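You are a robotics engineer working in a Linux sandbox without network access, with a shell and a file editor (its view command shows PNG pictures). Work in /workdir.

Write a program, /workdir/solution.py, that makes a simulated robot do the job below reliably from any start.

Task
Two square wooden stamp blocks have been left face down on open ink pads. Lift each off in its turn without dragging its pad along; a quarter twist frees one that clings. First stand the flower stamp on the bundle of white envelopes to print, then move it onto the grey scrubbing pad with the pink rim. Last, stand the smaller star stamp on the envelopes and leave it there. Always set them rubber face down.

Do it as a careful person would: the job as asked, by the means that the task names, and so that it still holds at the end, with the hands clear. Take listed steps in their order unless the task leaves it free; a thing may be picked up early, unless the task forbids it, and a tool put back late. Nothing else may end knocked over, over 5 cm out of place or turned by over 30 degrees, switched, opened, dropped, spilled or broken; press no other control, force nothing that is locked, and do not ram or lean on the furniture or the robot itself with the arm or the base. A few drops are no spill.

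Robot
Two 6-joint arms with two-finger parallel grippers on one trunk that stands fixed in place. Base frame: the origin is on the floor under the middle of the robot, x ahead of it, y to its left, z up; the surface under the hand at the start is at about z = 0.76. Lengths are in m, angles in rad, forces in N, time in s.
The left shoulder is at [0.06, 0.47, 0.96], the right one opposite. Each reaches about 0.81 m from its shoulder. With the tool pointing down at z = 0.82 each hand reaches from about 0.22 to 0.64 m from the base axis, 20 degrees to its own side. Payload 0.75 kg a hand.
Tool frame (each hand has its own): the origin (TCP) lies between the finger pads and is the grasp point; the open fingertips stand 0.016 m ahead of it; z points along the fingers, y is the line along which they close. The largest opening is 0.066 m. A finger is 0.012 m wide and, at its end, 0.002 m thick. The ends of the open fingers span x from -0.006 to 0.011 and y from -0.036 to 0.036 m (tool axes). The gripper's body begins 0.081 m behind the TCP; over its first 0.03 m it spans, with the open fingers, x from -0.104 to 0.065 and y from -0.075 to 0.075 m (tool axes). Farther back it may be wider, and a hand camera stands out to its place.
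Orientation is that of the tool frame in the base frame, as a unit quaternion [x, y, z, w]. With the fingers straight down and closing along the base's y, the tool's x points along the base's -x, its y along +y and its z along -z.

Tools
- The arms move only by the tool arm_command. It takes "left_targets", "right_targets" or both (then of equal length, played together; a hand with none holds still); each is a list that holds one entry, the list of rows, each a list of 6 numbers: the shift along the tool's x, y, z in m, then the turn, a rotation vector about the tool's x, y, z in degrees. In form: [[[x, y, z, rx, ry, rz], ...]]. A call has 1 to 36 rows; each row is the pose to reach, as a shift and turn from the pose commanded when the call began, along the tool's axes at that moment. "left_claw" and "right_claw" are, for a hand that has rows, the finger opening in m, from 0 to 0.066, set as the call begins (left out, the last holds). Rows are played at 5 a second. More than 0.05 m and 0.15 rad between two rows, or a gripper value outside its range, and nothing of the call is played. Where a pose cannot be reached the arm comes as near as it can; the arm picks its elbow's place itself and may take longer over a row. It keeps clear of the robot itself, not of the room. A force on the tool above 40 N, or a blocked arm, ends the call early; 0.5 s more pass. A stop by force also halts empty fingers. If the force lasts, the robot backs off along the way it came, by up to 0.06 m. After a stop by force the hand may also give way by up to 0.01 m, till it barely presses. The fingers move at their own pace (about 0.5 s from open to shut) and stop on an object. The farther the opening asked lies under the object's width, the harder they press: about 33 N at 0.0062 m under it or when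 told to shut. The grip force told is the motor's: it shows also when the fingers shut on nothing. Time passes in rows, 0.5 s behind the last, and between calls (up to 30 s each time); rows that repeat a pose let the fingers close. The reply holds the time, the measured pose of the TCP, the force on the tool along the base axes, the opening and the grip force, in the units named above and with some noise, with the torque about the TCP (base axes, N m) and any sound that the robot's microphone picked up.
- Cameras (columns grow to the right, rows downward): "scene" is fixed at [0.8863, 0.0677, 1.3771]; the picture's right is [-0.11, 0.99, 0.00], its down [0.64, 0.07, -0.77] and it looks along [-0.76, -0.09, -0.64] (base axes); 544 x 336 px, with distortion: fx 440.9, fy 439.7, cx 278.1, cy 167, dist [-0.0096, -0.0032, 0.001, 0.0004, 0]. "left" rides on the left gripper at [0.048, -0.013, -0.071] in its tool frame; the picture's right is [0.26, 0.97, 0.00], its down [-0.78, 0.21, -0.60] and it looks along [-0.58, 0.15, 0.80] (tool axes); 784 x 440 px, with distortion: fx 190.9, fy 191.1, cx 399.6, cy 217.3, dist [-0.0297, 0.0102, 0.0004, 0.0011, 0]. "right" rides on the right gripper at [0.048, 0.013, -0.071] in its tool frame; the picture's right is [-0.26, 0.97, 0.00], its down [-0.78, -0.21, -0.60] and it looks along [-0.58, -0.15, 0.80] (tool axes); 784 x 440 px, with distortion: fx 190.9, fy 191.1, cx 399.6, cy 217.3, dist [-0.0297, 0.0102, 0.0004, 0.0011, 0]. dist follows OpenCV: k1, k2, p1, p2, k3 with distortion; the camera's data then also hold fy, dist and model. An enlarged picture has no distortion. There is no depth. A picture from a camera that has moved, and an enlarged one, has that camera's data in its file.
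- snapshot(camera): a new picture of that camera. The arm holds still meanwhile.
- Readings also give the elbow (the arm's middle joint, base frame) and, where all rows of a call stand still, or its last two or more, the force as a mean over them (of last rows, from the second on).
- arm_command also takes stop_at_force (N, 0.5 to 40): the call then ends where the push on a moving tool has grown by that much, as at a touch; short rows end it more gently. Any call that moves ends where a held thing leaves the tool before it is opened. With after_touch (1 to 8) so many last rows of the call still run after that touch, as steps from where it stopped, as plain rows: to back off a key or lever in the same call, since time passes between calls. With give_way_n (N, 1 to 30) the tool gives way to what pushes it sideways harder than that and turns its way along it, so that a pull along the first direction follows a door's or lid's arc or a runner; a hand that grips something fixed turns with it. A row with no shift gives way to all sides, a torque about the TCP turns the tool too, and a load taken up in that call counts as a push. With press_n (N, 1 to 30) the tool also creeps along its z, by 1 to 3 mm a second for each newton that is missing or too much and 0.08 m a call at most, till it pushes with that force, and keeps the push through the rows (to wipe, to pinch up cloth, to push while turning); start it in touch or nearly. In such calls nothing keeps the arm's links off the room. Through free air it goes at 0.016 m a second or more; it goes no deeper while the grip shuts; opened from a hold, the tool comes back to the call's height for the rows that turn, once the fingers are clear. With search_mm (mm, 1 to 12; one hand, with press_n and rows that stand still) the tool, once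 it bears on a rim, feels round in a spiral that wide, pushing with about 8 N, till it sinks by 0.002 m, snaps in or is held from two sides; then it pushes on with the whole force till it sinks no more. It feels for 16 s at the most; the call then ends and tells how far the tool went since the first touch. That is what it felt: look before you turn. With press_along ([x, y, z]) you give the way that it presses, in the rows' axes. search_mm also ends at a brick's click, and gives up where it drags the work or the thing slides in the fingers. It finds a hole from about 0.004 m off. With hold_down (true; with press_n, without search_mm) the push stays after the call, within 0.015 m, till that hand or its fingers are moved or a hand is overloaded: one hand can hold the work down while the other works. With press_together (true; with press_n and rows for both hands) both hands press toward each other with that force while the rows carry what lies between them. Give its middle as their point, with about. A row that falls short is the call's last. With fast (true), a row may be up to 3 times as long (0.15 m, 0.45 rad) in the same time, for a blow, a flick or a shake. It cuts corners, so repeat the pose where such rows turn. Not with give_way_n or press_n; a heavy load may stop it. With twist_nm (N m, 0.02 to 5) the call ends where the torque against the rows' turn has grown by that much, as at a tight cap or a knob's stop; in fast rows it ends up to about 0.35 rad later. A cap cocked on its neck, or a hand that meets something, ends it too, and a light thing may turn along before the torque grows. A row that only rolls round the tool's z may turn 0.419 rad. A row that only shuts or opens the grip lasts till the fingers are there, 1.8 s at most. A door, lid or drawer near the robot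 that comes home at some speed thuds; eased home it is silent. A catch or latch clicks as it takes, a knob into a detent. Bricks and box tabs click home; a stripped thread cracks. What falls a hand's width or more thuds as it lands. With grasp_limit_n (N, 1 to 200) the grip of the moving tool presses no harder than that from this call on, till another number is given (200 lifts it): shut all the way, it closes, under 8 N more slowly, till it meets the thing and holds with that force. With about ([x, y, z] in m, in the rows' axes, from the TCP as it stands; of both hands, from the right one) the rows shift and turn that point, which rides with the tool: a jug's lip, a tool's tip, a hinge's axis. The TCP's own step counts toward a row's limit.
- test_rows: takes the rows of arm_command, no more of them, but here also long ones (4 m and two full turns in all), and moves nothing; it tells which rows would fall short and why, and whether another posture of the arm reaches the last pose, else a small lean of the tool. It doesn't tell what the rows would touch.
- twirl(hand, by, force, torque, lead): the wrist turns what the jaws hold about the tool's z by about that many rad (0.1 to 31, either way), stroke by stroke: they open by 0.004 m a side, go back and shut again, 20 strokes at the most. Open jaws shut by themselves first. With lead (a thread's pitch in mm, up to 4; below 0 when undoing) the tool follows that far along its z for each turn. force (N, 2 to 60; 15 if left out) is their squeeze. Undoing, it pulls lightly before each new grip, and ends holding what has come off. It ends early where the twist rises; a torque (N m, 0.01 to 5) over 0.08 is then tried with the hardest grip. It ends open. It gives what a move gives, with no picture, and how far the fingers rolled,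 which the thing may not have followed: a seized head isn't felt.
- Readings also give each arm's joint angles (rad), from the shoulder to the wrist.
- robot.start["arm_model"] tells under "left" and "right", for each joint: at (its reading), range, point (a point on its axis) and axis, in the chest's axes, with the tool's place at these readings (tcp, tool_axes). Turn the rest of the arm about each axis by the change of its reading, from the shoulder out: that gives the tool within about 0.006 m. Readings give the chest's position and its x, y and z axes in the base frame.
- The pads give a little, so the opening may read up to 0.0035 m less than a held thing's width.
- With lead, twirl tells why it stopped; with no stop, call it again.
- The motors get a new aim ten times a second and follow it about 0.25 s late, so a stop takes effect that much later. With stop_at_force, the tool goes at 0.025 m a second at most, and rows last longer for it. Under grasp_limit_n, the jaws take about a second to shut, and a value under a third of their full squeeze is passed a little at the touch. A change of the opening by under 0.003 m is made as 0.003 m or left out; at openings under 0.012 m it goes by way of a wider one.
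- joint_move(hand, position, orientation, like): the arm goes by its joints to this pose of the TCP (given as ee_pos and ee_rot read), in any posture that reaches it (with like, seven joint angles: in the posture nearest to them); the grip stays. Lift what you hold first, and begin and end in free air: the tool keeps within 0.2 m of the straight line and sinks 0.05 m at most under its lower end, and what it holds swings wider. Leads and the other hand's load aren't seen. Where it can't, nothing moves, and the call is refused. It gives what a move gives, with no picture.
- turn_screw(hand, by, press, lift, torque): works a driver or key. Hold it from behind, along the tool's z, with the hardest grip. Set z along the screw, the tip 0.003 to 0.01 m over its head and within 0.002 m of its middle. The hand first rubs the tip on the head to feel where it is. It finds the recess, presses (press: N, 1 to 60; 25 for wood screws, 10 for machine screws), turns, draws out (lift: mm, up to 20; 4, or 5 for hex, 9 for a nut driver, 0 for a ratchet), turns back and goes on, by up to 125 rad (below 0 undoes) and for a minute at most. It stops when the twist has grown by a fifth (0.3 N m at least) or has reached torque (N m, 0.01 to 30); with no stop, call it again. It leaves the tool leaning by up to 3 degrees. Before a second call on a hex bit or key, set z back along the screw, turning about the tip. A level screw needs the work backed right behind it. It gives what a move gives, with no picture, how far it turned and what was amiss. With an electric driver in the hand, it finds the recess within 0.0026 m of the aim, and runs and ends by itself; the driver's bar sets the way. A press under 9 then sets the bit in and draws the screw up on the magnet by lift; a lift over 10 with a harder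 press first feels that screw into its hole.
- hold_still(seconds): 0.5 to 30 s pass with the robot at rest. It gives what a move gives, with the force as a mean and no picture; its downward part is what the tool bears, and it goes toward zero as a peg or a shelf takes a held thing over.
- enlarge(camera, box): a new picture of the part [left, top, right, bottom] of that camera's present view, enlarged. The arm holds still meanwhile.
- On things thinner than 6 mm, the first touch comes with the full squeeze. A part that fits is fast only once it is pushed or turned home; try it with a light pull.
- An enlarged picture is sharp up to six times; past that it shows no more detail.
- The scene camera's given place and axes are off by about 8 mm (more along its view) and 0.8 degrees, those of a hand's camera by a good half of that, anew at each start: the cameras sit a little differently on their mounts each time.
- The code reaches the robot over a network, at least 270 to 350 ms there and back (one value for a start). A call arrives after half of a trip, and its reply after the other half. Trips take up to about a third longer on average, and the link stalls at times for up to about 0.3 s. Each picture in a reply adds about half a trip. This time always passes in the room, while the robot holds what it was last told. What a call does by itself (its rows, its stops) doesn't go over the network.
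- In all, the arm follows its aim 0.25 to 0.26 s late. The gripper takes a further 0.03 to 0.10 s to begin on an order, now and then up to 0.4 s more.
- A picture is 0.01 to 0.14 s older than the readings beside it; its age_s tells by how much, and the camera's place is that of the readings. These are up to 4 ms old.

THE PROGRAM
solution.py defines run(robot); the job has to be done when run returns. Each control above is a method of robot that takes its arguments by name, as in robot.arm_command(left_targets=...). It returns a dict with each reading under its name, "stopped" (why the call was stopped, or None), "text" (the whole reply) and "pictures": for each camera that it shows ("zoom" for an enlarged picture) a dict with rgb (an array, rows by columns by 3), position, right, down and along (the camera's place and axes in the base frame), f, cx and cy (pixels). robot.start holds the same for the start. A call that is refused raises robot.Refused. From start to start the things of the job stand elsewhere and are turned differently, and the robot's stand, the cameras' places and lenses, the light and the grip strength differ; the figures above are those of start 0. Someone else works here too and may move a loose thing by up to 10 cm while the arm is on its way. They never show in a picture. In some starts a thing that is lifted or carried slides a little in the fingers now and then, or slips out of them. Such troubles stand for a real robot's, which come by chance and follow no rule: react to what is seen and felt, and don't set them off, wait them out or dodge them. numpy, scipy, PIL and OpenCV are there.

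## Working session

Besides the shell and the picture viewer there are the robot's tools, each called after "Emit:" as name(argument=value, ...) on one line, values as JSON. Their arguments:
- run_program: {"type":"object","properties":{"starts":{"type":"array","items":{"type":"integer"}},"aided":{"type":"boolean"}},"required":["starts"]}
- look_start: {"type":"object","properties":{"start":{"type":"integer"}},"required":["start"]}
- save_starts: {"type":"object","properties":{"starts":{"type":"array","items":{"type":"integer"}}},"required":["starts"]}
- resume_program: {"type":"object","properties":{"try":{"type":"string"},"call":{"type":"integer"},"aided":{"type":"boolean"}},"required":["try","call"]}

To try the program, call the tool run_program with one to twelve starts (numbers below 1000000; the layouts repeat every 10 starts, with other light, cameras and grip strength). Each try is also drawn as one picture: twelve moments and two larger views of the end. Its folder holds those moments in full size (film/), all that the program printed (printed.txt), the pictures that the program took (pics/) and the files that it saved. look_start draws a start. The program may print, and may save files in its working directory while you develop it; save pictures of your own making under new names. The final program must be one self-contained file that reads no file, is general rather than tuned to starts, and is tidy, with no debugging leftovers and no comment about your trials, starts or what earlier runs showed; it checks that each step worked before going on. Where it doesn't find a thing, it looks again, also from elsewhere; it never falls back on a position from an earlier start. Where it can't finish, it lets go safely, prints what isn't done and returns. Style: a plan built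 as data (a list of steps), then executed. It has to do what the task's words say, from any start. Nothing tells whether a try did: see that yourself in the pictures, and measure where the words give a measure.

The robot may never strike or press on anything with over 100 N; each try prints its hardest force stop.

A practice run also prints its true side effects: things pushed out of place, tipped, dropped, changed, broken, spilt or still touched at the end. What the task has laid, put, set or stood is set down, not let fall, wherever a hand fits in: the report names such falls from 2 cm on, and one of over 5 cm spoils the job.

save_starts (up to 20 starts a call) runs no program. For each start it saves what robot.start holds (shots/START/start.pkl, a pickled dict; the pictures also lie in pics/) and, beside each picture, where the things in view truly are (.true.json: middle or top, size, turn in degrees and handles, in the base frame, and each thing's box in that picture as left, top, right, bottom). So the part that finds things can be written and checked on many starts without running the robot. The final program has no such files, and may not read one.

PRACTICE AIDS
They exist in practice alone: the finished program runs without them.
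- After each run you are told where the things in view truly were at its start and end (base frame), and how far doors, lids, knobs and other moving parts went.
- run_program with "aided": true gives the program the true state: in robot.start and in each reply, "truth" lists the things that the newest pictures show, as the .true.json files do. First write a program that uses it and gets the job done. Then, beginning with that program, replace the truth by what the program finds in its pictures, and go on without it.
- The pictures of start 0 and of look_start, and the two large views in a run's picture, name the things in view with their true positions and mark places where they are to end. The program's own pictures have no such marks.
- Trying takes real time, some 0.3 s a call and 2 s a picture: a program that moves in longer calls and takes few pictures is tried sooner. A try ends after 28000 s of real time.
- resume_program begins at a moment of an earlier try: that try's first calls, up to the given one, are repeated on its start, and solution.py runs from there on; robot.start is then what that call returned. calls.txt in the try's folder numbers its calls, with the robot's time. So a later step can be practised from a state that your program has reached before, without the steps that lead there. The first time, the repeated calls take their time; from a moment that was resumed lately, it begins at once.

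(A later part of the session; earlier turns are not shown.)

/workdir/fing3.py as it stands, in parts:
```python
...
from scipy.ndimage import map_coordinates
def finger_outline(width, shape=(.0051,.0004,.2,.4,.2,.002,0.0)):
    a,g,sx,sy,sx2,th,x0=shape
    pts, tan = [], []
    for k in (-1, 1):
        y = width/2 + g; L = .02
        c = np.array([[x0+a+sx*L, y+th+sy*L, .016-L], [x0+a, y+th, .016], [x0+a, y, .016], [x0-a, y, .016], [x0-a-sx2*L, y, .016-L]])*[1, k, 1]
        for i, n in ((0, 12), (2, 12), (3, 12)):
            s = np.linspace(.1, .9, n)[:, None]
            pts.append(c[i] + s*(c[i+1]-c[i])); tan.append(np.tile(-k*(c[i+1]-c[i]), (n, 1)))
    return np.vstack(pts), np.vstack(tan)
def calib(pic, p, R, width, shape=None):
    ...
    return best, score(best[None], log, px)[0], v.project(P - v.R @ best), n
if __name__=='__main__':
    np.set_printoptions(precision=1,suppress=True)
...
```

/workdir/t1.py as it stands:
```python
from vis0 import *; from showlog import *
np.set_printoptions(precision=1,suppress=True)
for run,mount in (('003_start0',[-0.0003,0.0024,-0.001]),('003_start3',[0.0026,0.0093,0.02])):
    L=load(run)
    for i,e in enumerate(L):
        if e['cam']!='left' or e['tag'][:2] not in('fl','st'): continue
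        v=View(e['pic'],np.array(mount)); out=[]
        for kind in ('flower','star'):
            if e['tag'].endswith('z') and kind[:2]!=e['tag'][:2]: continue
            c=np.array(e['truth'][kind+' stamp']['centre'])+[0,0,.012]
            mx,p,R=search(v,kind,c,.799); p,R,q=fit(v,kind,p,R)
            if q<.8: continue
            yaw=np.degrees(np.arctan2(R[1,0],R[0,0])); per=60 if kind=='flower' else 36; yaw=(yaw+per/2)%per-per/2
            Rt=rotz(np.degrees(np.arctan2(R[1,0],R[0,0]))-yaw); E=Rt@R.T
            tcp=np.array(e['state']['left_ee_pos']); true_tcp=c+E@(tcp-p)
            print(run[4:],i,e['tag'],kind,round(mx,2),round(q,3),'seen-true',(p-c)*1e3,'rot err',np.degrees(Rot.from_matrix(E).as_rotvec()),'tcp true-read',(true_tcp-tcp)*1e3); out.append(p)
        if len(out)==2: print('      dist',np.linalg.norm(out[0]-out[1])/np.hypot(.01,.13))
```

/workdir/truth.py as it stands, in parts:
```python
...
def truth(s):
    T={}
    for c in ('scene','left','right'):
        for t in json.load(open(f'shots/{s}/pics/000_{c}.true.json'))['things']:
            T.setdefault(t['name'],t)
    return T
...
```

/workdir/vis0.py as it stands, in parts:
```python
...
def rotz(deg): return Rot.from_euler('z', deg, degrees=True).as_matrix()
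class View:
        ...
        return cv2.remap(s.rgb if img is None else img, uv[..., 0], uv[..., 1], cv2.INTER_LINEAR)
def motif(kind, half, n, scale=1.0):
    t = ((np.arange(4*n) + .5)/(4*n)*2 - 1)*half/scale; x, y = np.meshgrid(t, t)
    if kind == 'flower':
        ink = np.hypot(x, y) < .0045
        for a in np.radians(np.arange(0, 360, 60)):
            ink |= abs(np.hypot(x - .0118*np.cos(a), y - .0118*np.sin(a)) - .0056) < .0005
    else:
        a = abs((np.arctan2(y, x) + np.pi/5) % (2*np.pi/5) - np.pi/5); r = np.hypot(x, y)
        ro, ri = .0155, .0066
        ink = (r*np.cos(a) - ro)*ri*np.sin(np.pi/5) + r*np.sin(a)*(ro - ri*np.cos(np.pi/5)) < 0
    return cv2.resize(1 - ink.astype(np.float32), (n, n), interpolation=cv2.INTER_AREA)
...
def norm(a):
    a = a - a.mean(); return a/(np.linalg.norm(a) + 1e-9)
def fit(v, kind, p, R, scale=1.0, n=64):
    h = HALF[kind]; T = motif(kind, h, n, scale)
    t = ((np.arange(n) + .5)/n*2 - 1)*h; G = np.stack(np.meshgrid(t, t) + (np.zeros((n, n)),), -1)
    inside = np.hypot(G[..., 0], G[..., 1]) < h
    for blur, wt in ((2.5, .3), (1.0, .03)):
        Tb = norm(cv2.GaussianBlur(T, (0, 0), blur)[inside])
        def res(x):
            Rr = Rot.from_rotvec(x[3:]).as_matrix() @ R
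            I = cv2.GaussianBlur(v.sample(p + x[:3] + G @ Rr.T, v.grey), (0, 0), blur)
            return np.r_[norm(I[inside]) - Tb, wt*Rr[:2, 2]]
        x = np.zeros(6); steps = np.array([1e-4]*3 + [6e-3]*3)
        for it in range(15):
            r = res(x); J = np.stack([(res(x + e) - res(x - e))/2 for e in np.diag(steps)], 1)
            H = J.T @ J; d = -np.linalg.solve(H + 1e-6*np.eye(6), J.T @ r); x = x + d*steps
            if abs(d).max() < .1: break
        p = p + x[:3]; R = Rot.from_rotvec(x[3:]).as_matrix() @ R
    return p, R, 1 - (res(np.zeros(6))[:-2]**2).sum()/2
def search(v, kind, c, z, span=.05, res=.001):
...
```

View /workdir/view/t.png

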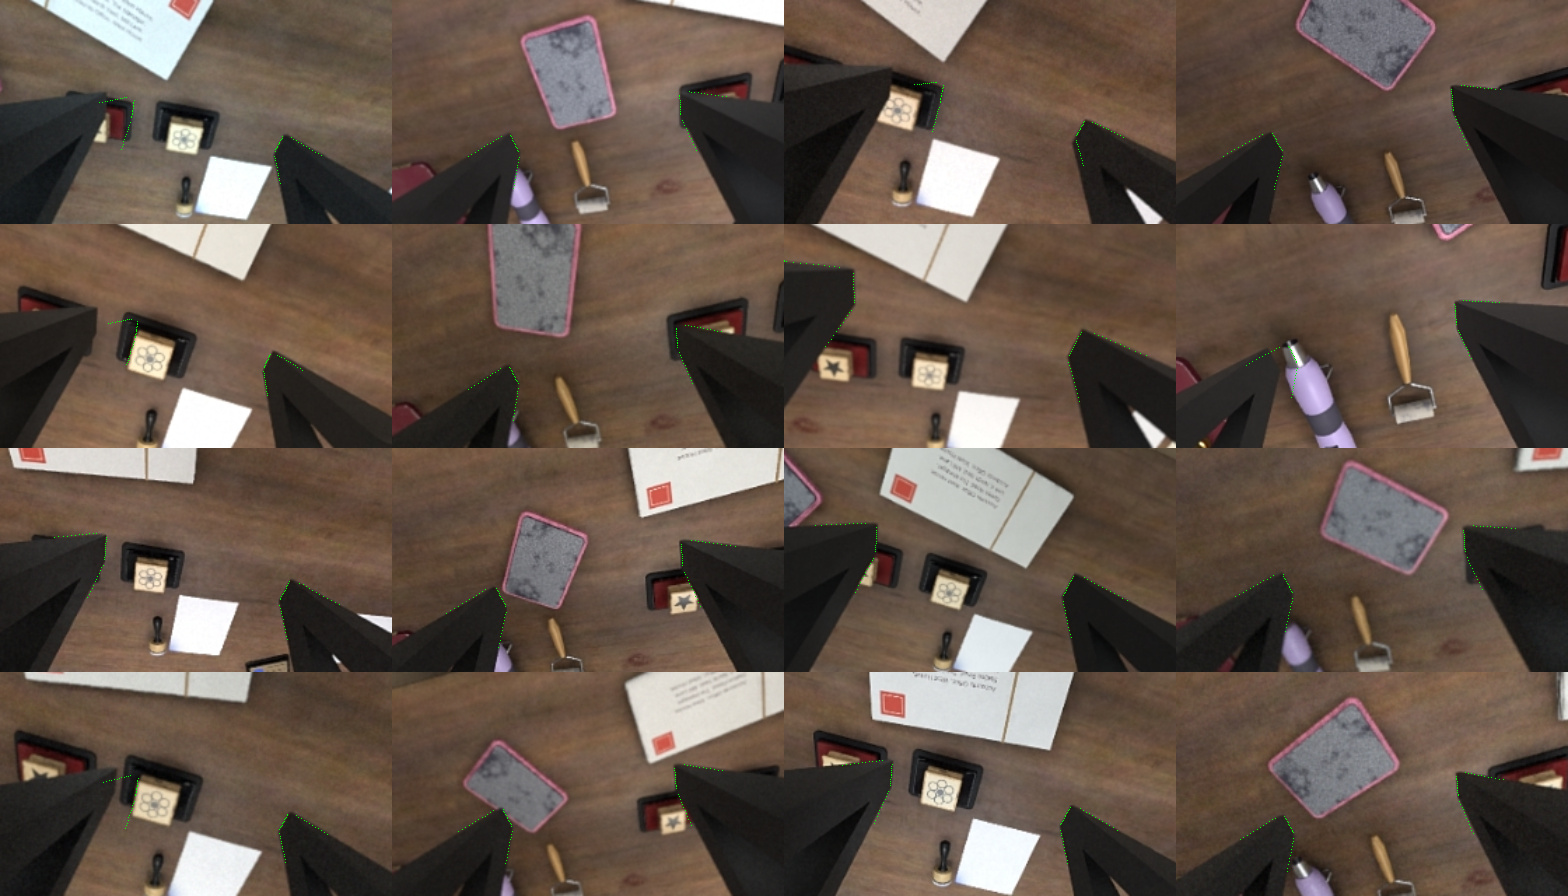

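```bash
cd /workdir; python3 - <<'E'
import re
v=open('vis0.py').read()
v=v.replace("def motif(kind, half, n, scale=1.0):\n","def motif(kind, half, n, scale=1.0):\n    scale *= 1.01 if kind=='flower' else .983\n")
v=v.replace("            return np.r_[norm(I[inside]) - Tb,","            I = I - cv2.GaussianBlur(I, (0, 0), 9)\n            return np.r_[norm(I[inside]) - Tb,")
v=v.replace("        Tb = norm(cv2.GaussianBlur(T, (0, 0), blur)[inside])","        Tb = cv2.GaussianBlur(T, (0, 0), blur); Tb = norm((Tb - cv2.GaussianBlur(Tb, (0, 0), 9))[inside])")
open('vis0.py','w').write(v)
f=open('fing3.py').read()
f=f[f.index('def finger_outline'):f.index("if __name__")].replace(".002,0.0)",".002,0.0025)")
open('cal0.py','w').write(f)
E
python3 t1.py | cut -c1-130 | head -16
cat > lib1.py <<'E'
import pickle
DOWN = np.diag([-1.0, 1.0, -1.0])
def grip_rot(az, tilt):
    return rotz(az) @ Rot.from_euler('y', -tilt, degrees=True).as_matrix() @ DOWN
np.set_printoptions(precision=4, suppress=True)
class A:
    def __init__(s, robot):
        s.r = robot; s.last = dict(robot.start); s.log = []; s.truth = {}; s.cmd = {}; s.mount = {}
        s.note(robot.start)
    def note(s, r):
        s.last.update({k: v for k, v in r.items() if k != 'pictures'})
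        for t in r.get('truth') or []: s.truth[t['name']] = t
        return r
    def pose(s, h):
        return np.array(s.last[h+'_ee_pos']), Rot.from_quat(s.last[h+'_ee_rot']).as_matrix()
    def jm(s, h, p, R):
        s.note(s.r.joint_move(hand=h, position=list(map(float, p)), orientation=list(map(float, Rot.from_matrix(R).as_quat())), like=s.last[h+'_joint angles']))
        s.cmd[h] = (np.array(p, float), R)
    def play(s, h, poses, **kw):
        p0, R0 = s.cmd[h]
        rows = [list(map(float, np.r_[R0.T @ (p - p0), np.degrees(Rot.from_matrix(R0.T @ R).as_rotvec())])) for p, R in poses]
        r = s.note(s.r.arm_command(**{h+'_targets': [rows]}, **kw))
        s.cmd[h] = s.pose(h) if r['stopped'] else poses[-1]
        if r['stopped']: print('STOPPED', r['stopped'])
        return r
    def go(s, h, p, R, step=0.04, astep=0.13, hold=1, **kw):
        p0, R0 = s.cmd[h]; d = np.array(p) - p0; w = Rot.from_matrix(R @ R0.T).as_rotvec()
        n = int(max(1, np.ceil(np.linalg.norm(d)/step), np.ceil(np.linalg.norm(w)/astep)))
        poses = [(p0 + d*k/n, Rot.from_rotvec(w*k/n).as_matrix() @ R0) for k in range(1, n+1)]
        return s.play(h, poses + [poses[-1]]*hold, **kw)
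    def settle(s, h, p, R, tol=.0015, n=4):
        for i in range(n):
            pm, Rm = s.pose(h); e = p - pm
            print('    err', (e*1e3).round(1), np.degrees(Rot.from_matrix(R @ Rm.T).as_rotvec()).round(1), 'cmd-meas', ((s.cmd[h][0]-pm)*1e3).round(1), 'F', s.last[h+'_contact_force'])
            if np.linalg.norm(e) < tol or i == n-1: break
            s.go(h, s.cmd[h][0] + e, R @ Rm.T @ s.cmd[h][1])
    def claw(s, h, w, n=4, **kw):
        return s.play(h, [s.cmd[h]]*n, **{h+'_claw': w}, **kw)
    def snap(s, cam, tag, box=None):
        r = s.note(s.r.snapshot(camera=cam) if box is None else s.r.enlarge(camera=cam, box=[int(b) for b in box]))
        pic = r['pictures'][cam if box is None else 'zoom']
        s.log.append(dict(tag=tag, cam=cam, pic=pic, mount=s.mount.get(cam), state={k: v for k, v in s.last.items() if k not in ('text','arm_model')}, truth=dict(s.truth)))
        return pic
    def save(s):
        pickle.dump(s.log, open('log.pkl', 'wb'))
    def say(s, tag, h, names=()):
        l = s.last
        print(tag, 't', l['clock'], l[h+'_ee_pos'], 'F', l[h+'_contact_force'], 'T', l[h+'_wrist_torque'], 'w', l[h+'_width'], l[h+'_finger_force'], l['stopped'] or '', *[(s.truth[n]['centre'], s.truth[n]['yaw'], s.truth[n]['tilt']) for n in names])
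    def calibrate(s, h):
        pic = s.snap(h, 'cal'); b, q, _, _ = calib(pic, *s.pose(h), s.last[h+'_width']); s.mount[h] = b; print('mount', h, b, q)
    def see(s, h, kind, c):
        v = View(s.snap(h, kind), s.mount[h]); mx, p, R = search(v, kind, c, c[2]); p, R, q = fit(v, kind, p, R)
        yaw = np.degrees(np.arctan2(R[1,0], R[0,0])); per = 60 if kind == 'flower' else 72
        R = R @ rotz(-per*round(yaw/per)); print('see', kind, round(mx, 2), round(q, 3), p, np.degrees(Rot.from_matrix(R).as_rotvec()).round(1))
        return p, R
    def grasp(s, h, kind, az, tilt, depth=.017):
        c = np.array(s.truth[kind+' stamp']['centre']) + [0, 0, .012]
        R = grip_rot(az, tilt); s.go(h, c + [0, 0, .08], R)
        p, Rs = s.see(h, kind, c)
        for up in (.04, 0):
            R = Rs @ grip_rot(az, tilt)
            tcp = p - Rs[:, 2]*(depth - .005*np.sin(np.radians(tilt))) - R @ [.0025, 0, .016] + Rs @ rotz(az) @ [.009*np.sin(np.radians(tilt)), 0, 0] + [0, 0, up]
            s.go(h, tcp, R, step=.015); s.settle(h, tcp, R)
            if up: p, Rs = s.see(h, kind, p)
        s.claw(h, 0.0, 5)
        return p, Rs
E
cat vis0.py cal0.py lib1.py > solution.py; cat >> solution.py <<'E'
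def run(robot):
    a = A(robot); T = a.truth
    en = np.array(T['bundle of envelopes']['centre'])
    a.jm('right', [0.33, -0.33, 1.0], grip_rot(30, 0))
    a.jm('left', en + [-0.02, 0, 0.15], grip_rot(-20, 0)); a.calibrate('left')
    for kind, pad, tilt in (('flower', 'blue ink pad', 10), ('star', 'red ink pad', 20)):
        h = 'left'; N = (kind+' stamp', pad)
        p, Rs = a.grasp(h, kind, 0, tilt); a.say('closed', h, N); a.snap('scene', 'closed'); a.say('closed', h, N)
        c0, R0 = a.cmd[h]
        if kind == 'flower':
            for up in (.01, .02, .035):
                a.go(h, c0 + [0, 0, up], R0, step=.005); a.say('up', h, N); print(a.last['text'].split('\n')[-1])
            a.snap('left', 'up'); a.snap('scene', 'up'); a.say('up', h, N)
            a.go(h, c0, R0, step=.005); a.say('down', h, N)
        for ang in (15, 30, 45, 60, 75, 90):
            W = Rot.from_rotvec(-Rs[:, 2]*np.radians(ang)).as_matrix()
            a.go(h, p + W @ (c0 - p), W @ R0, astep=.1); a.say('twist %d' % ang, h, N)
        c0, R0 = a.cmd[h]
        for up in (.01, .02, .035):
            a.go(h, c0 + [0, 0, up], R0, step=.005); a.say('up', h, N)
        a.snap('left', 'up'); a.snap('scene', 'up'); a.say('up', h, N)
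        a.go(h, c0, R0, step=.005); a.claw(h, .066); a.go(h, c0 + [0, 0, .09], R0)
    a.save()
E
```

```text
start0 4 fl flower 0.83 0.975 seen-true [0.2 4.  1.1] rot err [-0.5 -2.3 -3.7] tcp true-read [-3.3 -3.3 -1.2]
start0 4 fl star 0.96 0.992 seen-true [ 7.9  4.4 -0.7] rot err [-0.4 -2.4 -3.7] tcp true-read [-2.7 -2.9 -0.9]
      dist 1.0037681085726318
start0 5 flz flower 0.83 0.989 seen-true [0.3 4.3 1.3] rot err [-0.3 -2.4 -3.7] tcp true-read [-3.5 -3.8 -1.3]
start0 6 fl flower 0.89 0.994 seen-true [0.8 1.4 2.7] rot err [ 0.5 -2.6 -3.7] tcp true-read [-3.2 -4.1 -1. ]
start0 7 flz flower 0.87 0.996 seen-true [0.8 1.6 2.6] rot err [-0.1 -2.5 -3.7] tcp true-read [-3.1 -3.9 -1. ]
start0 8 fl flower 0.77 0.979 seen-true [3.2 6.3 0. ] rot err [ 0.2 -1.6 -4.2] tcp true-read [-4.8 -6.2 -0.1]
start0 8 fl star 0.95 0.991 seen-true [12.2  6.8 -0.4] rot err [ 0.1 -1.8 -4.2] tcp true-read [-4.3 -5.6  0. ]
      dist 1.0033506216287624
start0 9 flz flower 0.77 0.987 seen-true [3.2 6.4 0.2] rot err [ 0.2 -1.8 -4.3] tcp true-read [-5.  -6.3 -0.3]
start0 10 fl flower 0.91 0.988 seen-true [-5.3 -0.7  1.7] rot err [-0.1 -3.8 -2.7] tcp true-read [-0.1  0.8 -1.7]
start0 10 fl star 0.95 0.93 seen-true [-0.3 -1.6  0. ] rot err [-0.2 -3.9 -2.6] tcp true-read [ 0.6  2.5 -1.3]
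      dist 1.011282132304657
start0 11 flz flower 0.88 0.998 seen-true [-5.1 -0.7  2. ] rot err [-0.3 -3.9 -2.7] tcp true-read [-0.5  1.1 -1.9]
start0 12 fl flower 0.56 0.935 seen-true [-2.9  0.3  3.2] rot err [ 2.1  4.6 -3.2] tcp true-read [ 4.7 -4.8 -8.5]
start0 13 flz flower 0.54 0.941 seen-true [-2.8  0.4  2.8] rot err [ 1.2  4.1 -3.2] tcp true-read [ 4.3 -4.1 -7. ]
```

Emit:
run_program(starts=[0], aided=true)

```text
start 0: the program ran to its end; ended at 89 s after 60 calls; force stops 0; side effects: ink pad blue was pushed out of place; picture: runs/004_start0/film.png
truly, at the start (base frame, m): flower stamp middle [0.47, 0.17, 0.787], turned -90.0 degrees; bundle of envelopes middle [0.307, 0.049, 0.767], turned 69.0 degrees; stamp scrubbing pad middle [0.402, -0.149, 0.767], turned 3.0 degrees; star stamp middle [0.48, 0.04, 0.787], turned -90.0 degrees; blue ink pad middle [0.47, 0.17, 0.768], turned -90.0 degrees; red ink pad middle [0.48, 0.04, 0.768], turned -90.0 degrees; ink roller middle [0.567, -0.17, 0.767], turned -90.0 degrees; rubber roller middle [0.635, -0.17, 0.776], turned to 1.8 degrees (shut 0.0, open 360.0); blending tool for blue ink middle [0.603, 0.194, 0.773], turned -84.0 degrees; craft heat tool middle [0.596, -0.285, 0.785], turned -90.0 degrees; white card with a blue corner middle [0.589, 0.276, 0.761], its own corners [[0.52, 0.331, 0.76], [0.519, 0.223, 0.76], [0.659, 0.222, 0.76], [0.659, 0.33, 0.76]], 100% lying open; heat tool switch middle [0.655, -0.286, 0.815], turned to -12.0 degrees (shut -12.0, open 12.0)
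truly, at the end (base frame, m): flower stamp middle [0.468, 0.168, 0.785], turned -170.0 degrees; bundle of envelopes middle [0.307, 0.049, 0.767], turned 69.0 degrees; stamp scrubbing pad middle [0.402, -0.149, 0.767], turned 3.0 degrees; star stamp middle [0.477, 0.035, 0.787], turned -173.0 degrees; red ink pad middle [0.489, 0.042, 0.768], turned -91.0 degrees; blue ink pad middle [0.446, 0.193, 0.768], turned -123.0 degrees; ink roller middle [0.567, -0.17, 0.767], turned -90.0 degrees; white card with a blue corner middle [0.589, 0.276, 0.761], its own corners [[0.52, 0.331, 0.76], [0.519, 0.223, 0.76], [0.659, 0.222, 0.76], [0.659, 0.33, 0.76]], 100% lying open; rubber roller middle [0.635, -0.17, 0.776], turned to 1.8 degrees (shut 0.0, open 360.0); embosser lever middle [0.567, -0.49, 0.875], turned to -0.0 degrees (shut 0.0, open 33.0); rubber stamp middle [0.805, 0.0, 0.772], turned -76.0 degrees; craft heat tool middle [0.596, -0.285, 0.785], turned -90.0 degrees; black ink pad lid middle [0.804, 0.135, 0.772], turned -106.0 degrees; black ink pad middle [0.804, 0.135, 0.768], turned -106.0 degrees; heat tool switch middle [0.655, -0.286, 0.815], turned to -12.0 degrees (shut -12.0, open 12.0); seal embosser middle [0.587, -0.49, 0.803], turned -90.0 degrees
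truly, parts that move: rubber roller turns from 0 (shut) to 360 (open) degrees: 1.8 at the start, 1.8 to 1.8 on the way, 1.8 at the end; heat tool switch turns from -12 (shut) to 12 (open) degrees: -12 at the start, -12 to -12 on the way, -12 at the end; embosser lever turns from 0 (shut) to 33 (open) degrees: -0 at the start, -0 to -0 on the way, -0 at the end; embosser die slides from 0 (shut) to 8 (open) mm: -0 at the start, -0 to -0 on the way, -0 at the end
[ 2.  -4.7 13. ] F [-10.5, 13.3, 0.7]
    err [0.4 0.2 4.2] [-0.1 -0.1  0. ] cmd-meas [ 2.5 -4.5 17.2] F [1.1, 0.2, -0.1]
see star 0.96 0.99 [0.4804 0.0483 0.7978] [-0.3  2.2  4. ]
    err [2.3 0.2 3.6] [-0.4 -0.4  0.4] cmd-meas [2.3 0.2 3.6] F [3.3, -4.5, 5.9]
    err [ 1.3 -1.5  6.3] [-0.2 -0.2 -0. ] cmd-meas [ 3.7 -1.4 10. ] F [7.1, -9.3, 2.4]
    err [ 1.  -2.   3.8] [-0.5 -0.3 -0.3] cmd-meas [ 4.7 -3.4 13.8] F [-15.1, 17.9, 0.4]
    err [ 0.8 -0.6  3.4] [-0.2 -0.3 -0.4] cmd-meas [ 5.6 -4.1 17.3] F [0.2, -1.9, 1.0]
closed t 66.2 [0.4797, 0.0487, 0.7952] F [-8.1, 9.8, 0.3] T [-0.15, -0.23, -0.05] w 0.0367 33.3  ([0.48, 0.041, 0.788], -90.0, 0) ([0.48, 0.043, 0.768], -90.0, 0)
closed t 66.2 [0.4797, 0.0487, 0.7952] F [-8.1, 9.8, 0.3] T [-0.15, -0.23, -0.05] w 0.0367 33.3  ([0.48, 0.041, 0.788], -90.0, 0) ([0.48, 0.043, 0.768], -90.0, 0)
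twist 15 t 68.4 [0.4788, 0.0447, 0.7947] F [13.6, -18.3, 2.3] T [0.45, 0.23, 0.06] w 0.0367 32.8  ([0.479, 0.037, 0.788], -106.0, 1) ([0.481, 0.043, 0.768], -90.0, 0)
twist 30 t 70.0 [0.4765, 0.0425, 0.7943] F [11.3, -17.0, 1.9] T [0.43, 0.23, 0.05] w 0.0367 32.7  ([0.477, 0.034, 0.788], -120.0, 1) ([0.484, 0.042, 0.768], -91.0, 0)
twist 45 t 71.7 [0.4758, 0.0431, 0.7945] F [7.1, -9.9, -0.4] T [-0.03, -0.14, 0.0] w 0.0367 32.8  ([0.476, 0.035, 0.788], -135.0, 1) ([0.488, 0.043, 0.768], -91.0, 0)
twist 60 t 73.3 [0.4753, 0.0459, 0.7951] F [1.5, -2.2, -0.2] T [-0.1, -0.18, 0.08] w 0.0367 33.8  ([0.475, 0.038, 0.788], -149.0, 1) ([0.489, 0.043, 0.768], -92.0, 0)
twist 75 t 74.9 [0.4745, 0.0458, 0.8041] F [-18.4, 14.1, 2.4] T [-0.09, -0.29, 0.06] w 0.0367 33.1  ([0.474, 0.038, 0.796], -164.0, 1) ([0.489, 0.043, 0.768], -92.0, 0)
twist 90 t 76.5 [0.4738, 0.0463, 0.8042] F [-20.1, 16.1, 2.6] T [-0.1, -0.31, 0.08] w 0.0367 33.3  ([0.473, 0.039, 0.796], -179.0, 1) ([0.489, 0.043, 0.768], -92.0, 0)
up t 78.2 [0.4723, 0.0474, 0.805] F [-5.8, 4.6, -0.1] T [-0.07, -0.27, 0.05] w 0.0367 32.7  ([0.471, 0.04, 0.796], -179.0, 1) ([0.489, 0.043, 0.768], -92.0, 0)
up t 79.8 [0.4706, 0.0484, 0.8064] F [-7.6, 6.9, -4.8] T [-0.27, -0.24, 0.09] w 0.0367 33.2  ([0.469, 0.041, 0.798], -179.0, 2) ([0.489, 0.043, 0.768], -92.0, 0)
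up t 81.7 [0.4687, 0.0495, 0.8105] F [-0.8, 0.7, -8.9] T [-0.27, -0.2, 0.11] w 0.0367 33.3  ([0.467, 0.042, 0.802], -179.0, 2) ([0.489, 0.043, 0.768], -92.0, 0)
up t 81.7 [0.4687, 0.0495, 0.8105] F [-0.8, 0.7, -8.9] T [-0.27, -0.2, 0.11] w 0.0367 33.3  ([0.468, 0.042, 0.802], -179.0, 2) ([0.489, 0.043, 0.768], -92.0, 0)
```

```bash
cd /workdir; head -38 runs/004_start0/printed.txt | cut -c1-220
```

```text
mount left [ 0.0014  0.0007 -0.0019] 0.6857459
see flower 0.81 0.976 [0.4685 0.1763 0.7988] [-0.   2.3  3.8]
    err [1.1 1.  1.2] [-0.2 -0.3  0.7] cmd-meas [1.1 1.  1.2] F [2.9, -3.0, 6.1]
    err [-0.4 -0.9  2.2] [-0.1 -0.1 -0.3] cmd-meas [0.8 0.1 3.4] F [3.8, -3.9, 4.6]
    err [-0.2 -1.1  2.6] [-0.1 -0.2 -0.3] cmd-meas [ 0.6 -1.   5.9] F [4.1, -2.8, 1.9]
    err [ 0.9 -1.5  2.7] [-0.3 -0.4 -0.3] cmd-meas [ 1.6 -2.6  8.6] F [-5.1, 4.3, 0.1]
see flower 0.82 0.984 [0.4703 0.1761 0.7988] [-0.   1.8  3.9]
    err [ 0.4 -0.5  1.4] [ 0.  -0.3 -0.3] cmd-meas [ 0.4 -0.5  1.4] F [3.2, -2.4, 5.9]
closed t 17.0 [0.471, 0.177, 0.7972] F [-6.4, 5.5, 4.2] T [-0.31, -0.4, -0.04] w 0.0448 33.0  ([0.47, 0.172, 0.788], -90.0, 0) ([0.47, 0.171, 0.768], -90.0, 0)
closed t 17.0 [0.471, 0.177, 0.7972] F [-6.4, 5.5, 4.2] T [-0.31, -0.4, -0.04] w 0.0448 33.0  ([0.47, 0.172, 0.788], -90.0, 0) ([0.47, 0.171, 0.768], -90.0, 0)
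up t 19.1 [0.4685, 0.1787, 0.7977] F [-4.2, 3.3, -0.8] T [-0.3, -0.42, 0.01] w 0.0448 33.2  ([0.467, 0.174, 0.788], -90.0, 1) ([0.468, 0.173, 0.768], -90.0, 0)
chest axes: [[1.0, 0.0, 0.0], [0.0, 1.0, 0.0], [0.0, 0.0, 1.0]]
up t 20.7 [0.4655, 0.181, 0.7983] F [-3.2, 1.5, -5.8] T [-0.19, -0.34, -0.08] w 0.0448 32.9  ([0.464, 0.176, 0.789], -90.0, 2) ([0.465, 0.175, 0.768], -91.0, 0)
chest axes: [[1.0, 0.0, 0.0], [0.0, 1.0, 0.0], [0.0, 0.0, 1.0]]
up t 22.7 [0.4635, 0.1826, 0.8054] F [-1.2, 0.5, -9.8] T [-0.12, -0.26, -0.06] w 0.0448 33.0  ([0.462, 0.178, 0.795], -90.0, 3) ([0.465, 0.176, 0.768], -91.0, 0)
chest axes: [[1.0, 0.0, 0.0], [0.0, 1.0, 0.0], [0.0, 0.0, 1.0]]
up t 22.7 [0.4635, 0.1826, 0.8054] F [-1.2, 0.5, -9.8] T [-0.12, -0.26, -0.06] w 0.0448 33.0  ([0.463, 0.178, 0.796], -90.0, 3) ([0.465, 0.176, 0.768], -91.0, 0)
down t 26.3 [0.4704, 0.1763, 0.7972] F [3.2, -4.1, 7.7] T [0.25, 0.45, 0.09] w 0.0448 32.9  ([0.469, 0.171, 0.788], -90.0, 0) ([0.465, 0.176, 0.768], -91.0, 0)
twist 15 t 27.9 [0.4719, 0.1738, 0.7965] F [13.3, -11.3, 8.4] T [0.42, 0.3, 0.13] w 0.0448 32.6  ([0.471, 0.169, 0.787], -104.0, 0) ([0.467, 0.175, 0.768], -99.0, 0)
twist 30 t 29.6 [0.4724, 0.1724, 0.7964] F [13.2, -10.0, 6.2] T [0.12, 0.39, 0.04] w 0.0448 32.6  ([0.471, 0.167, 0.788], -119.0, 0) ([0.468, 0.176, 0.768], -105.0, 0)
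twist 45 t 31.2 [0.4713, 0.172, 0.7965] F [9.3, -8.7, 6.2] T [0.05, 0.19, 0.03] w 0.0448 32.7  ([0.471, 0.167, 0.788], -134.0, 0) ([0.467, 0.179, 0.768], -112.0, 0)
twist 60 t 32.9 [0.4689, 0.175, 0.7968] F [-12.4, 6.8, 5.8] T [-0.21, -0.42, 0.06] w 0.0448 33.1  ([0.468, 0.17, 0.788], -149.0, 0) ([0.465, 0.184, 0.768], -118.0, 0)
twist 75 t 34.5 [0.468, 0.176, 0.7971] F [-14.0, 8.7, 5.1] T [-0.24, -0.28, 0.15] w 0.0448 33.4  ([0.467, 0.172, 0.788], -164.0, 0) ([0.46, 0.188, 0.768], -120.0, 0)
twist 90 t 36.2 [0.4684, 0.1746, 0.7975] F [-14.7, 8.5, 5.4] T [-0.31, -0.19, 0.16] w 0.0448 32.8  ([0.468, 0.171, 0.788], -178.0, 1) ([0.456, 0.19, 0.768], -122.0, 0)
up t 37.9 [0.4655, 0.1771, 0.7977] F [-10.0, 5.5, -0.7] T [-0.24, -0.26, 0.13] w 0.0448 32.5  ([0.464, 0.173, 0.788], -179.0, 1) ([0.453, 0.192, 0.768], -122.0, 0)
up t 39.5 [0.4626, 0.1791, 0.7987] F [-7.5, 3.1, -5.0] T [-0.24, -0.25, 0.06] w 0.0448 32.6  ([0.462, 0.175, 0.789], -179.0, 2) ([0.452, 0.192, 0.768], -123.0, 0)
up t 41.3 [0.4611, 0.1799, 0.8058] F [-1.6, 1.2, -8.7] T [-0.2, -0.24, 0.08] w 0.0448 32.8  ([0.46, 0.177, 0.796], -179.0, 3) ([0.452, 0.192, 0.768], -123.0, 0)
up t 41.3 [0.4611, 0.1799, 0.8058] F [-1.6, 1.2, -8.7] T [-0.2, -0.24, 0.08] w 0.0448 32.8  ([0.46, 0.176, 0.796], -179.0, 3) ([0.452, 0.192, 0.768], -123.0, 0)
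see star 0.95 0.992 [0.4785 0.0478 0.7986] [-0.1  1.9  4. ]
    err [ 1.1 -0.   3.4] [-0.4 -0.1  0.3] cmd-meas [ 1.1 -0.   3.4] F [2.7, -4.4, 6.0]
    err [ 0.9 -1.5  4.9] [-0.3 -0.7 -0.2] cmd-meas [ 2.1 -1.5  8.4] F [-10.9, 13.5, 1.0]
    err [-0.1 -3.2  4.6] [-0.6 -0.4 -0.3] cmd-meas [ 2.  -4.7 13. ] F [-10.5, 13.3, 0.7]
    err [0.4 0.2 4.2] [-0.1 -0.1  0. ] cmd-meas [ 2.5 -4.5 17.2] F [1.1, 0.2, -0.1]
see star 0.96 0.99 [0.4804 0.0483 0.7978] [-0.3  2.2  4. ]
    err [2.3 0.2 3.6] [-0.4 -0.4  0.4] cmd-meas [2.3 0.2 3.6] F [3.3, -4.5, 5.9]
    err [ 1.3 -1.5  6.3] [-0.2 -0.2 -0. ] cmd-meas [ 3.7 -1.4 10. ] F [7.1, -9.3, 2.4]
    err [ 1.  -2.   3.8] [-0.5 -0.3 -0.3] cmd-meas [ 4.7 -3.4 13.8] F [-15.1, 17.9, 0.4]
    err [ 0.8 -0.6  3.4] [-0.2 -0.3 -0.4] cmd-meas [ 5.6 -4.1 17.3] F [0.2, -1.9, 1.0]
```

View /workdir/runs/004_start0/film.png

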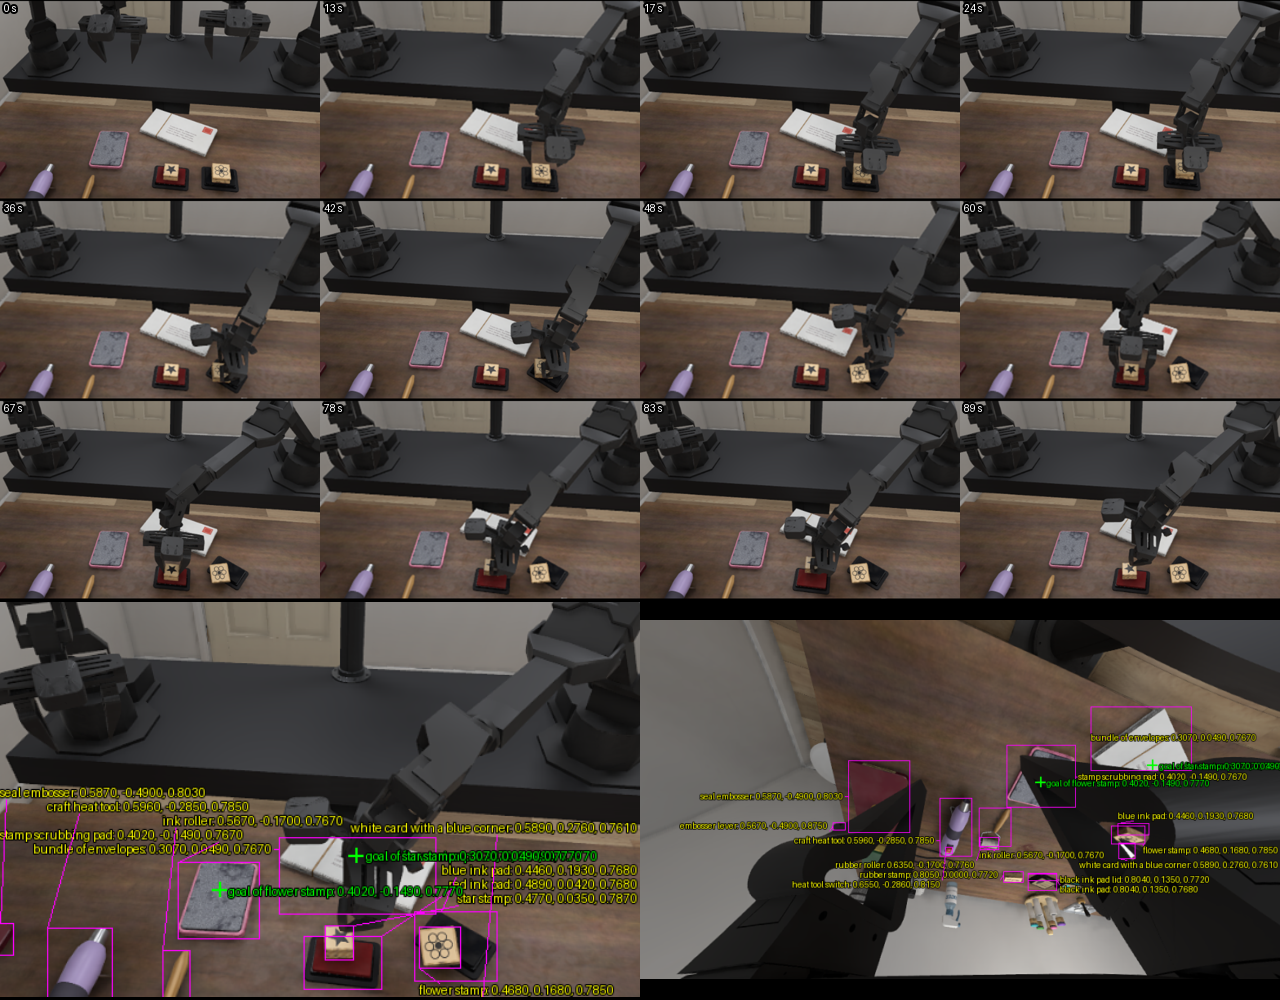

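```bash
cd /workdir; cat > kin0.py <<'E'
class Kin:
    USED = [0, 1, 3, 4, 5, 6]
    def __init__(s, start, h):
        m = start['arm_model'][h]; c = np.array(start['chest position']); A = np.array(start['chest axes']).T
        s.at = np.array(m['at'])[s.USED]; s.range = np.array(m['range'])[s.USED]
        s.pt = c + np.array(m['point'])[s.USED] @ A.T; ax = np.array(m['axis'])[s.USED] @ A.T; s.ax = ax/np.linalg.norm(ax, axis=1)[:, None]
        s.tcp = c + A @ m['tcp']; u, _, vt = np.linalg.svd(A @ np.array(m['tool_axes']).T); s.R0 = u @ vt
    def fk(s, q):
        R = np.eye(3); t = np.zeros(3); pts = []; axs = []
        for a, p, d in zip(s.ax, s.pt, q - s.at):
            pts.append(R @ p + t); axs.append(R @ a)
            W = cv2.Rodrigues(a*d)[0]; t = t + R @ (p - W @ p); R = R @ W
        p = R @ s.tcp + t
        return p, R @ s.R0, np.vstack([np.cross(axs, p - np.array(pts)).T, np.array(axs).T])
    def ik(s, p, R, q):
        q = q.copy()
        for _ in range(40):
            pq, Rq, J = s.fk(q); e = np.r_[p - pq, cv2.Rodrigues(R @ Rq.T)[0].ravel()]
            if abs(e).max() < 1e-5: break
            d = np.linalg.solve(J.T @ J + 1e-6*np.eye(6), J.T @ e); q = np.clip(q + d*min(1, .4/abs(d).max()), *s.range.T)
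        return q
E
cat vis0.py cal0.py kin0.py lib1.py > solution.py; cat >> solution.py <<'E'
def run(robot):
    a = A(robot); D = []
    for h, sg in (('left', 1), ('right', -1)):
        K = Kin(robot.start, h)
        def rec(tag):
            l = a.last; q = np.array(l[h+'_joint angles'])[K.USED]; qc = K.ik(*a.cmd[h], q); p, R, J = K.fk(q)
            tau = J.T @ np.r_[l[h+'_contact_force'], l[h+'_wrist_torque']]
            D.append(dict(h=h, tag=tag, t=l['clock'], q=q, qc=qc, tau=tau, p=np.array(l[h+'_ee_pos']), fk=p))
        for P, az, tilt in (([.45, .2*sg, .9], 0, 10), ([.33, .03*sg, .88], -60*sg, 25), ([.3, .22*sg, .88], -40*sg, 0)):
            a.jm(h, P, grip_rot(az, tilt)); rec('jm')
            q0 = D[-1]['qc']
            for amp in (.02, .04, .06, .08, .10, None, .08, .06, .04, .02, 0, -.02, -.04, None):
                if amp is None:
                    a.note(robot.hold_still(seconds=3)); rec('hold'); continue
                p, R, _ = K.fk(q0 + amp*np.array([1, -1, -1, 1, 1, 1])*np.array([1, 1, .8, 1, 1, 1])); a.go(h, p, R, step=.05, astep=.14); rec(amp)
        a.jm(h, [.3, .35*sg, 1.0], grip_rot(0, 0))
    pickle.dump(D, open('plant.pkl', 'wb'))
E
```

```text
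(no output)
```

Emit:
run_program(starts=[1,2])

```text
start 1: the program ran to its end; ended at 147 s after 92 calls; force stops 0; side effects: none; picture: runs/005_start1/film.png
truly, at the start (base frame, m): flower stamp middle [0.47, 0.17, 0.787], turned -90.0 degrees; bundle of envelopes middle [0.311, 0.123, 0.767], turned 71.0 degrees; stamp scrubbing pad middle [0.328, -0.147, 0.767], turned -142.0 degrees; star stamp middle [0.48, 0.04, 0.787], turned -90.0 degrees; blue ink pad middle [0.47, 0.17, 0.768], turned -90.0 degrees; ink roller middle [0.567, -0.17, 0.767], turned -90.0 degrees; red ink pad middle [0.48, 0.04, 0.768], turned -90.0 degrees; white card with a blue corner middle [0.589, 0.276, 0.761], its own corners [[0.52, 0.331, 0.76], [0.519, 0.223, 0.76], [0.659, 0.222, 0.76], [0.659, 0.33, 0.76]], 100% lying open; blending tool for blue ink middle [0.603, 0.194, 0.773], turned -84.0 degrees; rubber roller middle [0.635, -0.17, 0.776], turned to 1.8 degrees (shut 0.0, open 360.0); craft heat tool middle [0.596, -0.285, 0.785], turned -90.0 degrees; blue foam pad middle [0.642, 0.199, 0.779], turned -84.0 degrees; heat tool switch middle [0.655, -0.286, 0.815], turned to -12.0 degrees (shut -12.0, open 12.0)
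truly, at the end (base frame, m): flower stamp middle [0.47, 0.17, 0.787], turned -90.0 degrees; bundle of envelopes middle [0.311, 0.123, 0.767], turned 71.0 degrees; stamp scrubbing pad middle [0.328, -0.147, 0.767], turned -142.0 degrees; star stamp middle [0.48, 0.04, 0.787], turned -90.0 degrees; embosser lever middle [0.567, -0.49, 0.875], turned to -0.0 degrees (shut 0.0, open 33.0); blue ink pad middle [0.47, 0.17, 0.768], turned -90.0 degrees; craft heat tool middle [0.596, -0.285, 0.785], turned -90.0 degrees; white card with a blue corner middle [0.589, 0.276, 0.761], its own corners [[0.52, 0.331, 0.76], [0.519, 0.223, 0.76], [0.659, 0.222, 0.76], [0.659, 0.33, 0.76]], 100% lying open; ink roller middle [0.567, -0.17, 0.767], turned -90.0 degrees; seal embosser middle [0.587, -0.49, 0.803], turned -90.0 degrees; embosser die middle [0.61, -0.49, 0.783], slid to -0.0 (shut 0.0, open 0.008); heat tool switch middle [0.655, -0.286, 0.815], turned to -12.0 degrees (shut -12.0, open 12.0); blending tool for blue ink middle [0.603, 0.194, 0.773], turned -84.0 degrees; red ink pad middle [0.48, 0.04, 0.768], turned -90.0 degrees; blue foam pad middle [0.642, 0.199, 0.779], turned -84.0 degrees; rubber roller middle [0.635, -0.17, 0.776], turned to 1.8 degrees (shut 0.0, open 360.0)
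truly, parts that move: rubber roller turns from 0 (shut) to 360 (open) degrees: 1.8 at the start, 1.8 to 1.8 on the way, 1.8 at the end; heat tool switch turns from -12 (shut) to 12 (open) degrees: -12 at the start, -12 to -12 on the way, -12 at the end; embosser lever turns from 0 (shut) to 33 (open) degrees: -0 at the start, -0 to -0 on the way, -0 at the end; embosser die slides from 0 (shut) to 8 (open) mm: -0 at the start, -0 to -0 on the way, -0 at the end

start 2: the program crashed; ended at 25 s after 16 calls; force stops 0; side effects: none; picture: runs/005_start2/film.png
truly, at the start (base frame, m): flower stamp middle [0.47, 0.17, 0.787], turned -90.0 degrees; bundle of envelopes middle [0.292, 0.139, 0.767], turned -94.0 degrees; stamp scrubbing pad middle [0.359, -0.15, 0.767], turned -24.0 degrees; star stamp middle [0.48, 0.04, 0.787], turned -90.0 degrees; blue ink pad middle [0.47, 0.17, 0.768], turned -90.0 degrees; red ink pad middle [0.48, 0.04, 0.768], turned -90.0 degrees; ink roller middle [0.567, -0.17, 0.767], turned -90.0 degrees; white card with a blue corner middle [0.589, 0.277, 0.761], its own corners [[0.52, 0.331, 0.76], [0.519, 0.223, 0.76], [0.659, 0.222, 0.76], [0.659, 0.33, 0.76]], 100% lying open; blending tool for blue ink middle [0.603, 0.194, 0.773], turned -84.0 degrees; blue foam pad middle [0.642, 0.199, 0.779], turned -84.0 degrees; rubber roller middle [0.635, -0.17, 0.776], turned to 1.8 degrees (shut 0.0, open 360.0); craft heat tool middle [0.596, -0.285, 0.785], turned -90.0 degrees; heat tool switch middle [0.655, -0.286, 0.815], turned to -12.0 degrees (shut -12.0, open 12.0)
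truly, at the end (base frame, m): flower stamp middle [0.47, 0.17, 0.787], turned -90.0 degrees; bundle of envelopes middle [0.292, 0.139, 0.767], turned -94.0 degrees; stamp scrubbing pad middle [0.359, -0.15, 0.767], turned -24.0 degrees; star stamp middle [0.48, 0.04, 0.787], turned -90.0 degrees; blue ink pad middle [0.47, 0.17, 0.768], turned -90.0 degrees; white card with a blue corner middle [0.589, 0.277, 0.761], its own corners [[0.52, 0.331, 0.76], [0.519, 0.223, 0.76], [0.659, 0.222, 0.76], [0.659, 0.33, 0.76]], 100% lying open; blending tool for blue ink middle [0.603, 0.194, 0.773], turned -84.0 degrees; blue foam pad middle [0.642, 0.199, 0.779], turned -84.0 degrees; red ink pad middle [0.48, 0.04, 0.768], turned -90.0 degrees; ink roller middle [0.567, -0.17, 0.767], turned -90.0 degrees; blue ink pad lid middle [0.684, 0.451, 0.767], turned -64.0 degrees; teal ink pad lid middle [0.8, 0.26, 0.772], turned -87.0 degrees; teal ink pad middle [0.8, 0.26, 0.768], turned -87.0 degrees; black ink pad lid middle [0.804, 0.135, 0.772], turned -106.0 degrees; black ink pad middle [0.804, 0.135, 0.768], turned -106.0 degrees; rubber roller middle [0.635, -0.17, 0.776], turned to 1.8 degrees (shut 0.0, open 360.0)
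truly, parts that move: rubber roller turns from 0 (shut) to 360 (open) degrees: 1.8 at the start, 1.8 to 1.8 on the way, 1.8 at the end; heat tool switch turns from -12 (shut) to 12 (open) degrees: -12 at the start, -12 to -12 on the way, -12 at the end
Traceback (most recent call last):
  File "solution.py", line 191, in run
    a.jm(h, P, grip_rot(az, tilt)); rec('jm')
    ~~~~^^^^^^^^^^^^^^^^^^^^^^^^^^
  File "solution.py", line 132, in jm
    s.note(s.r.joint_move(hand=h, position=list(map(float, p)), orientation=list(map(float, Rot.from_matrix(R).as_quat())), like=s.last[h+'_joint angles']))
           ~~~~~~~~~~~~~~^^^^^^^^^^^^^^^^^^^^^^^^^^^^^^^^^^^^^^^^^^^^^^^^^^^^^^^^^^^^^^^^^^^^^^^^^^^^^^^^^^^^^^^^^^^^^^^^^^^^^^^^^^^^^^^^^^^^^^^^^^^^^^^^^^
Refused: it found no way there; nothing moved
```

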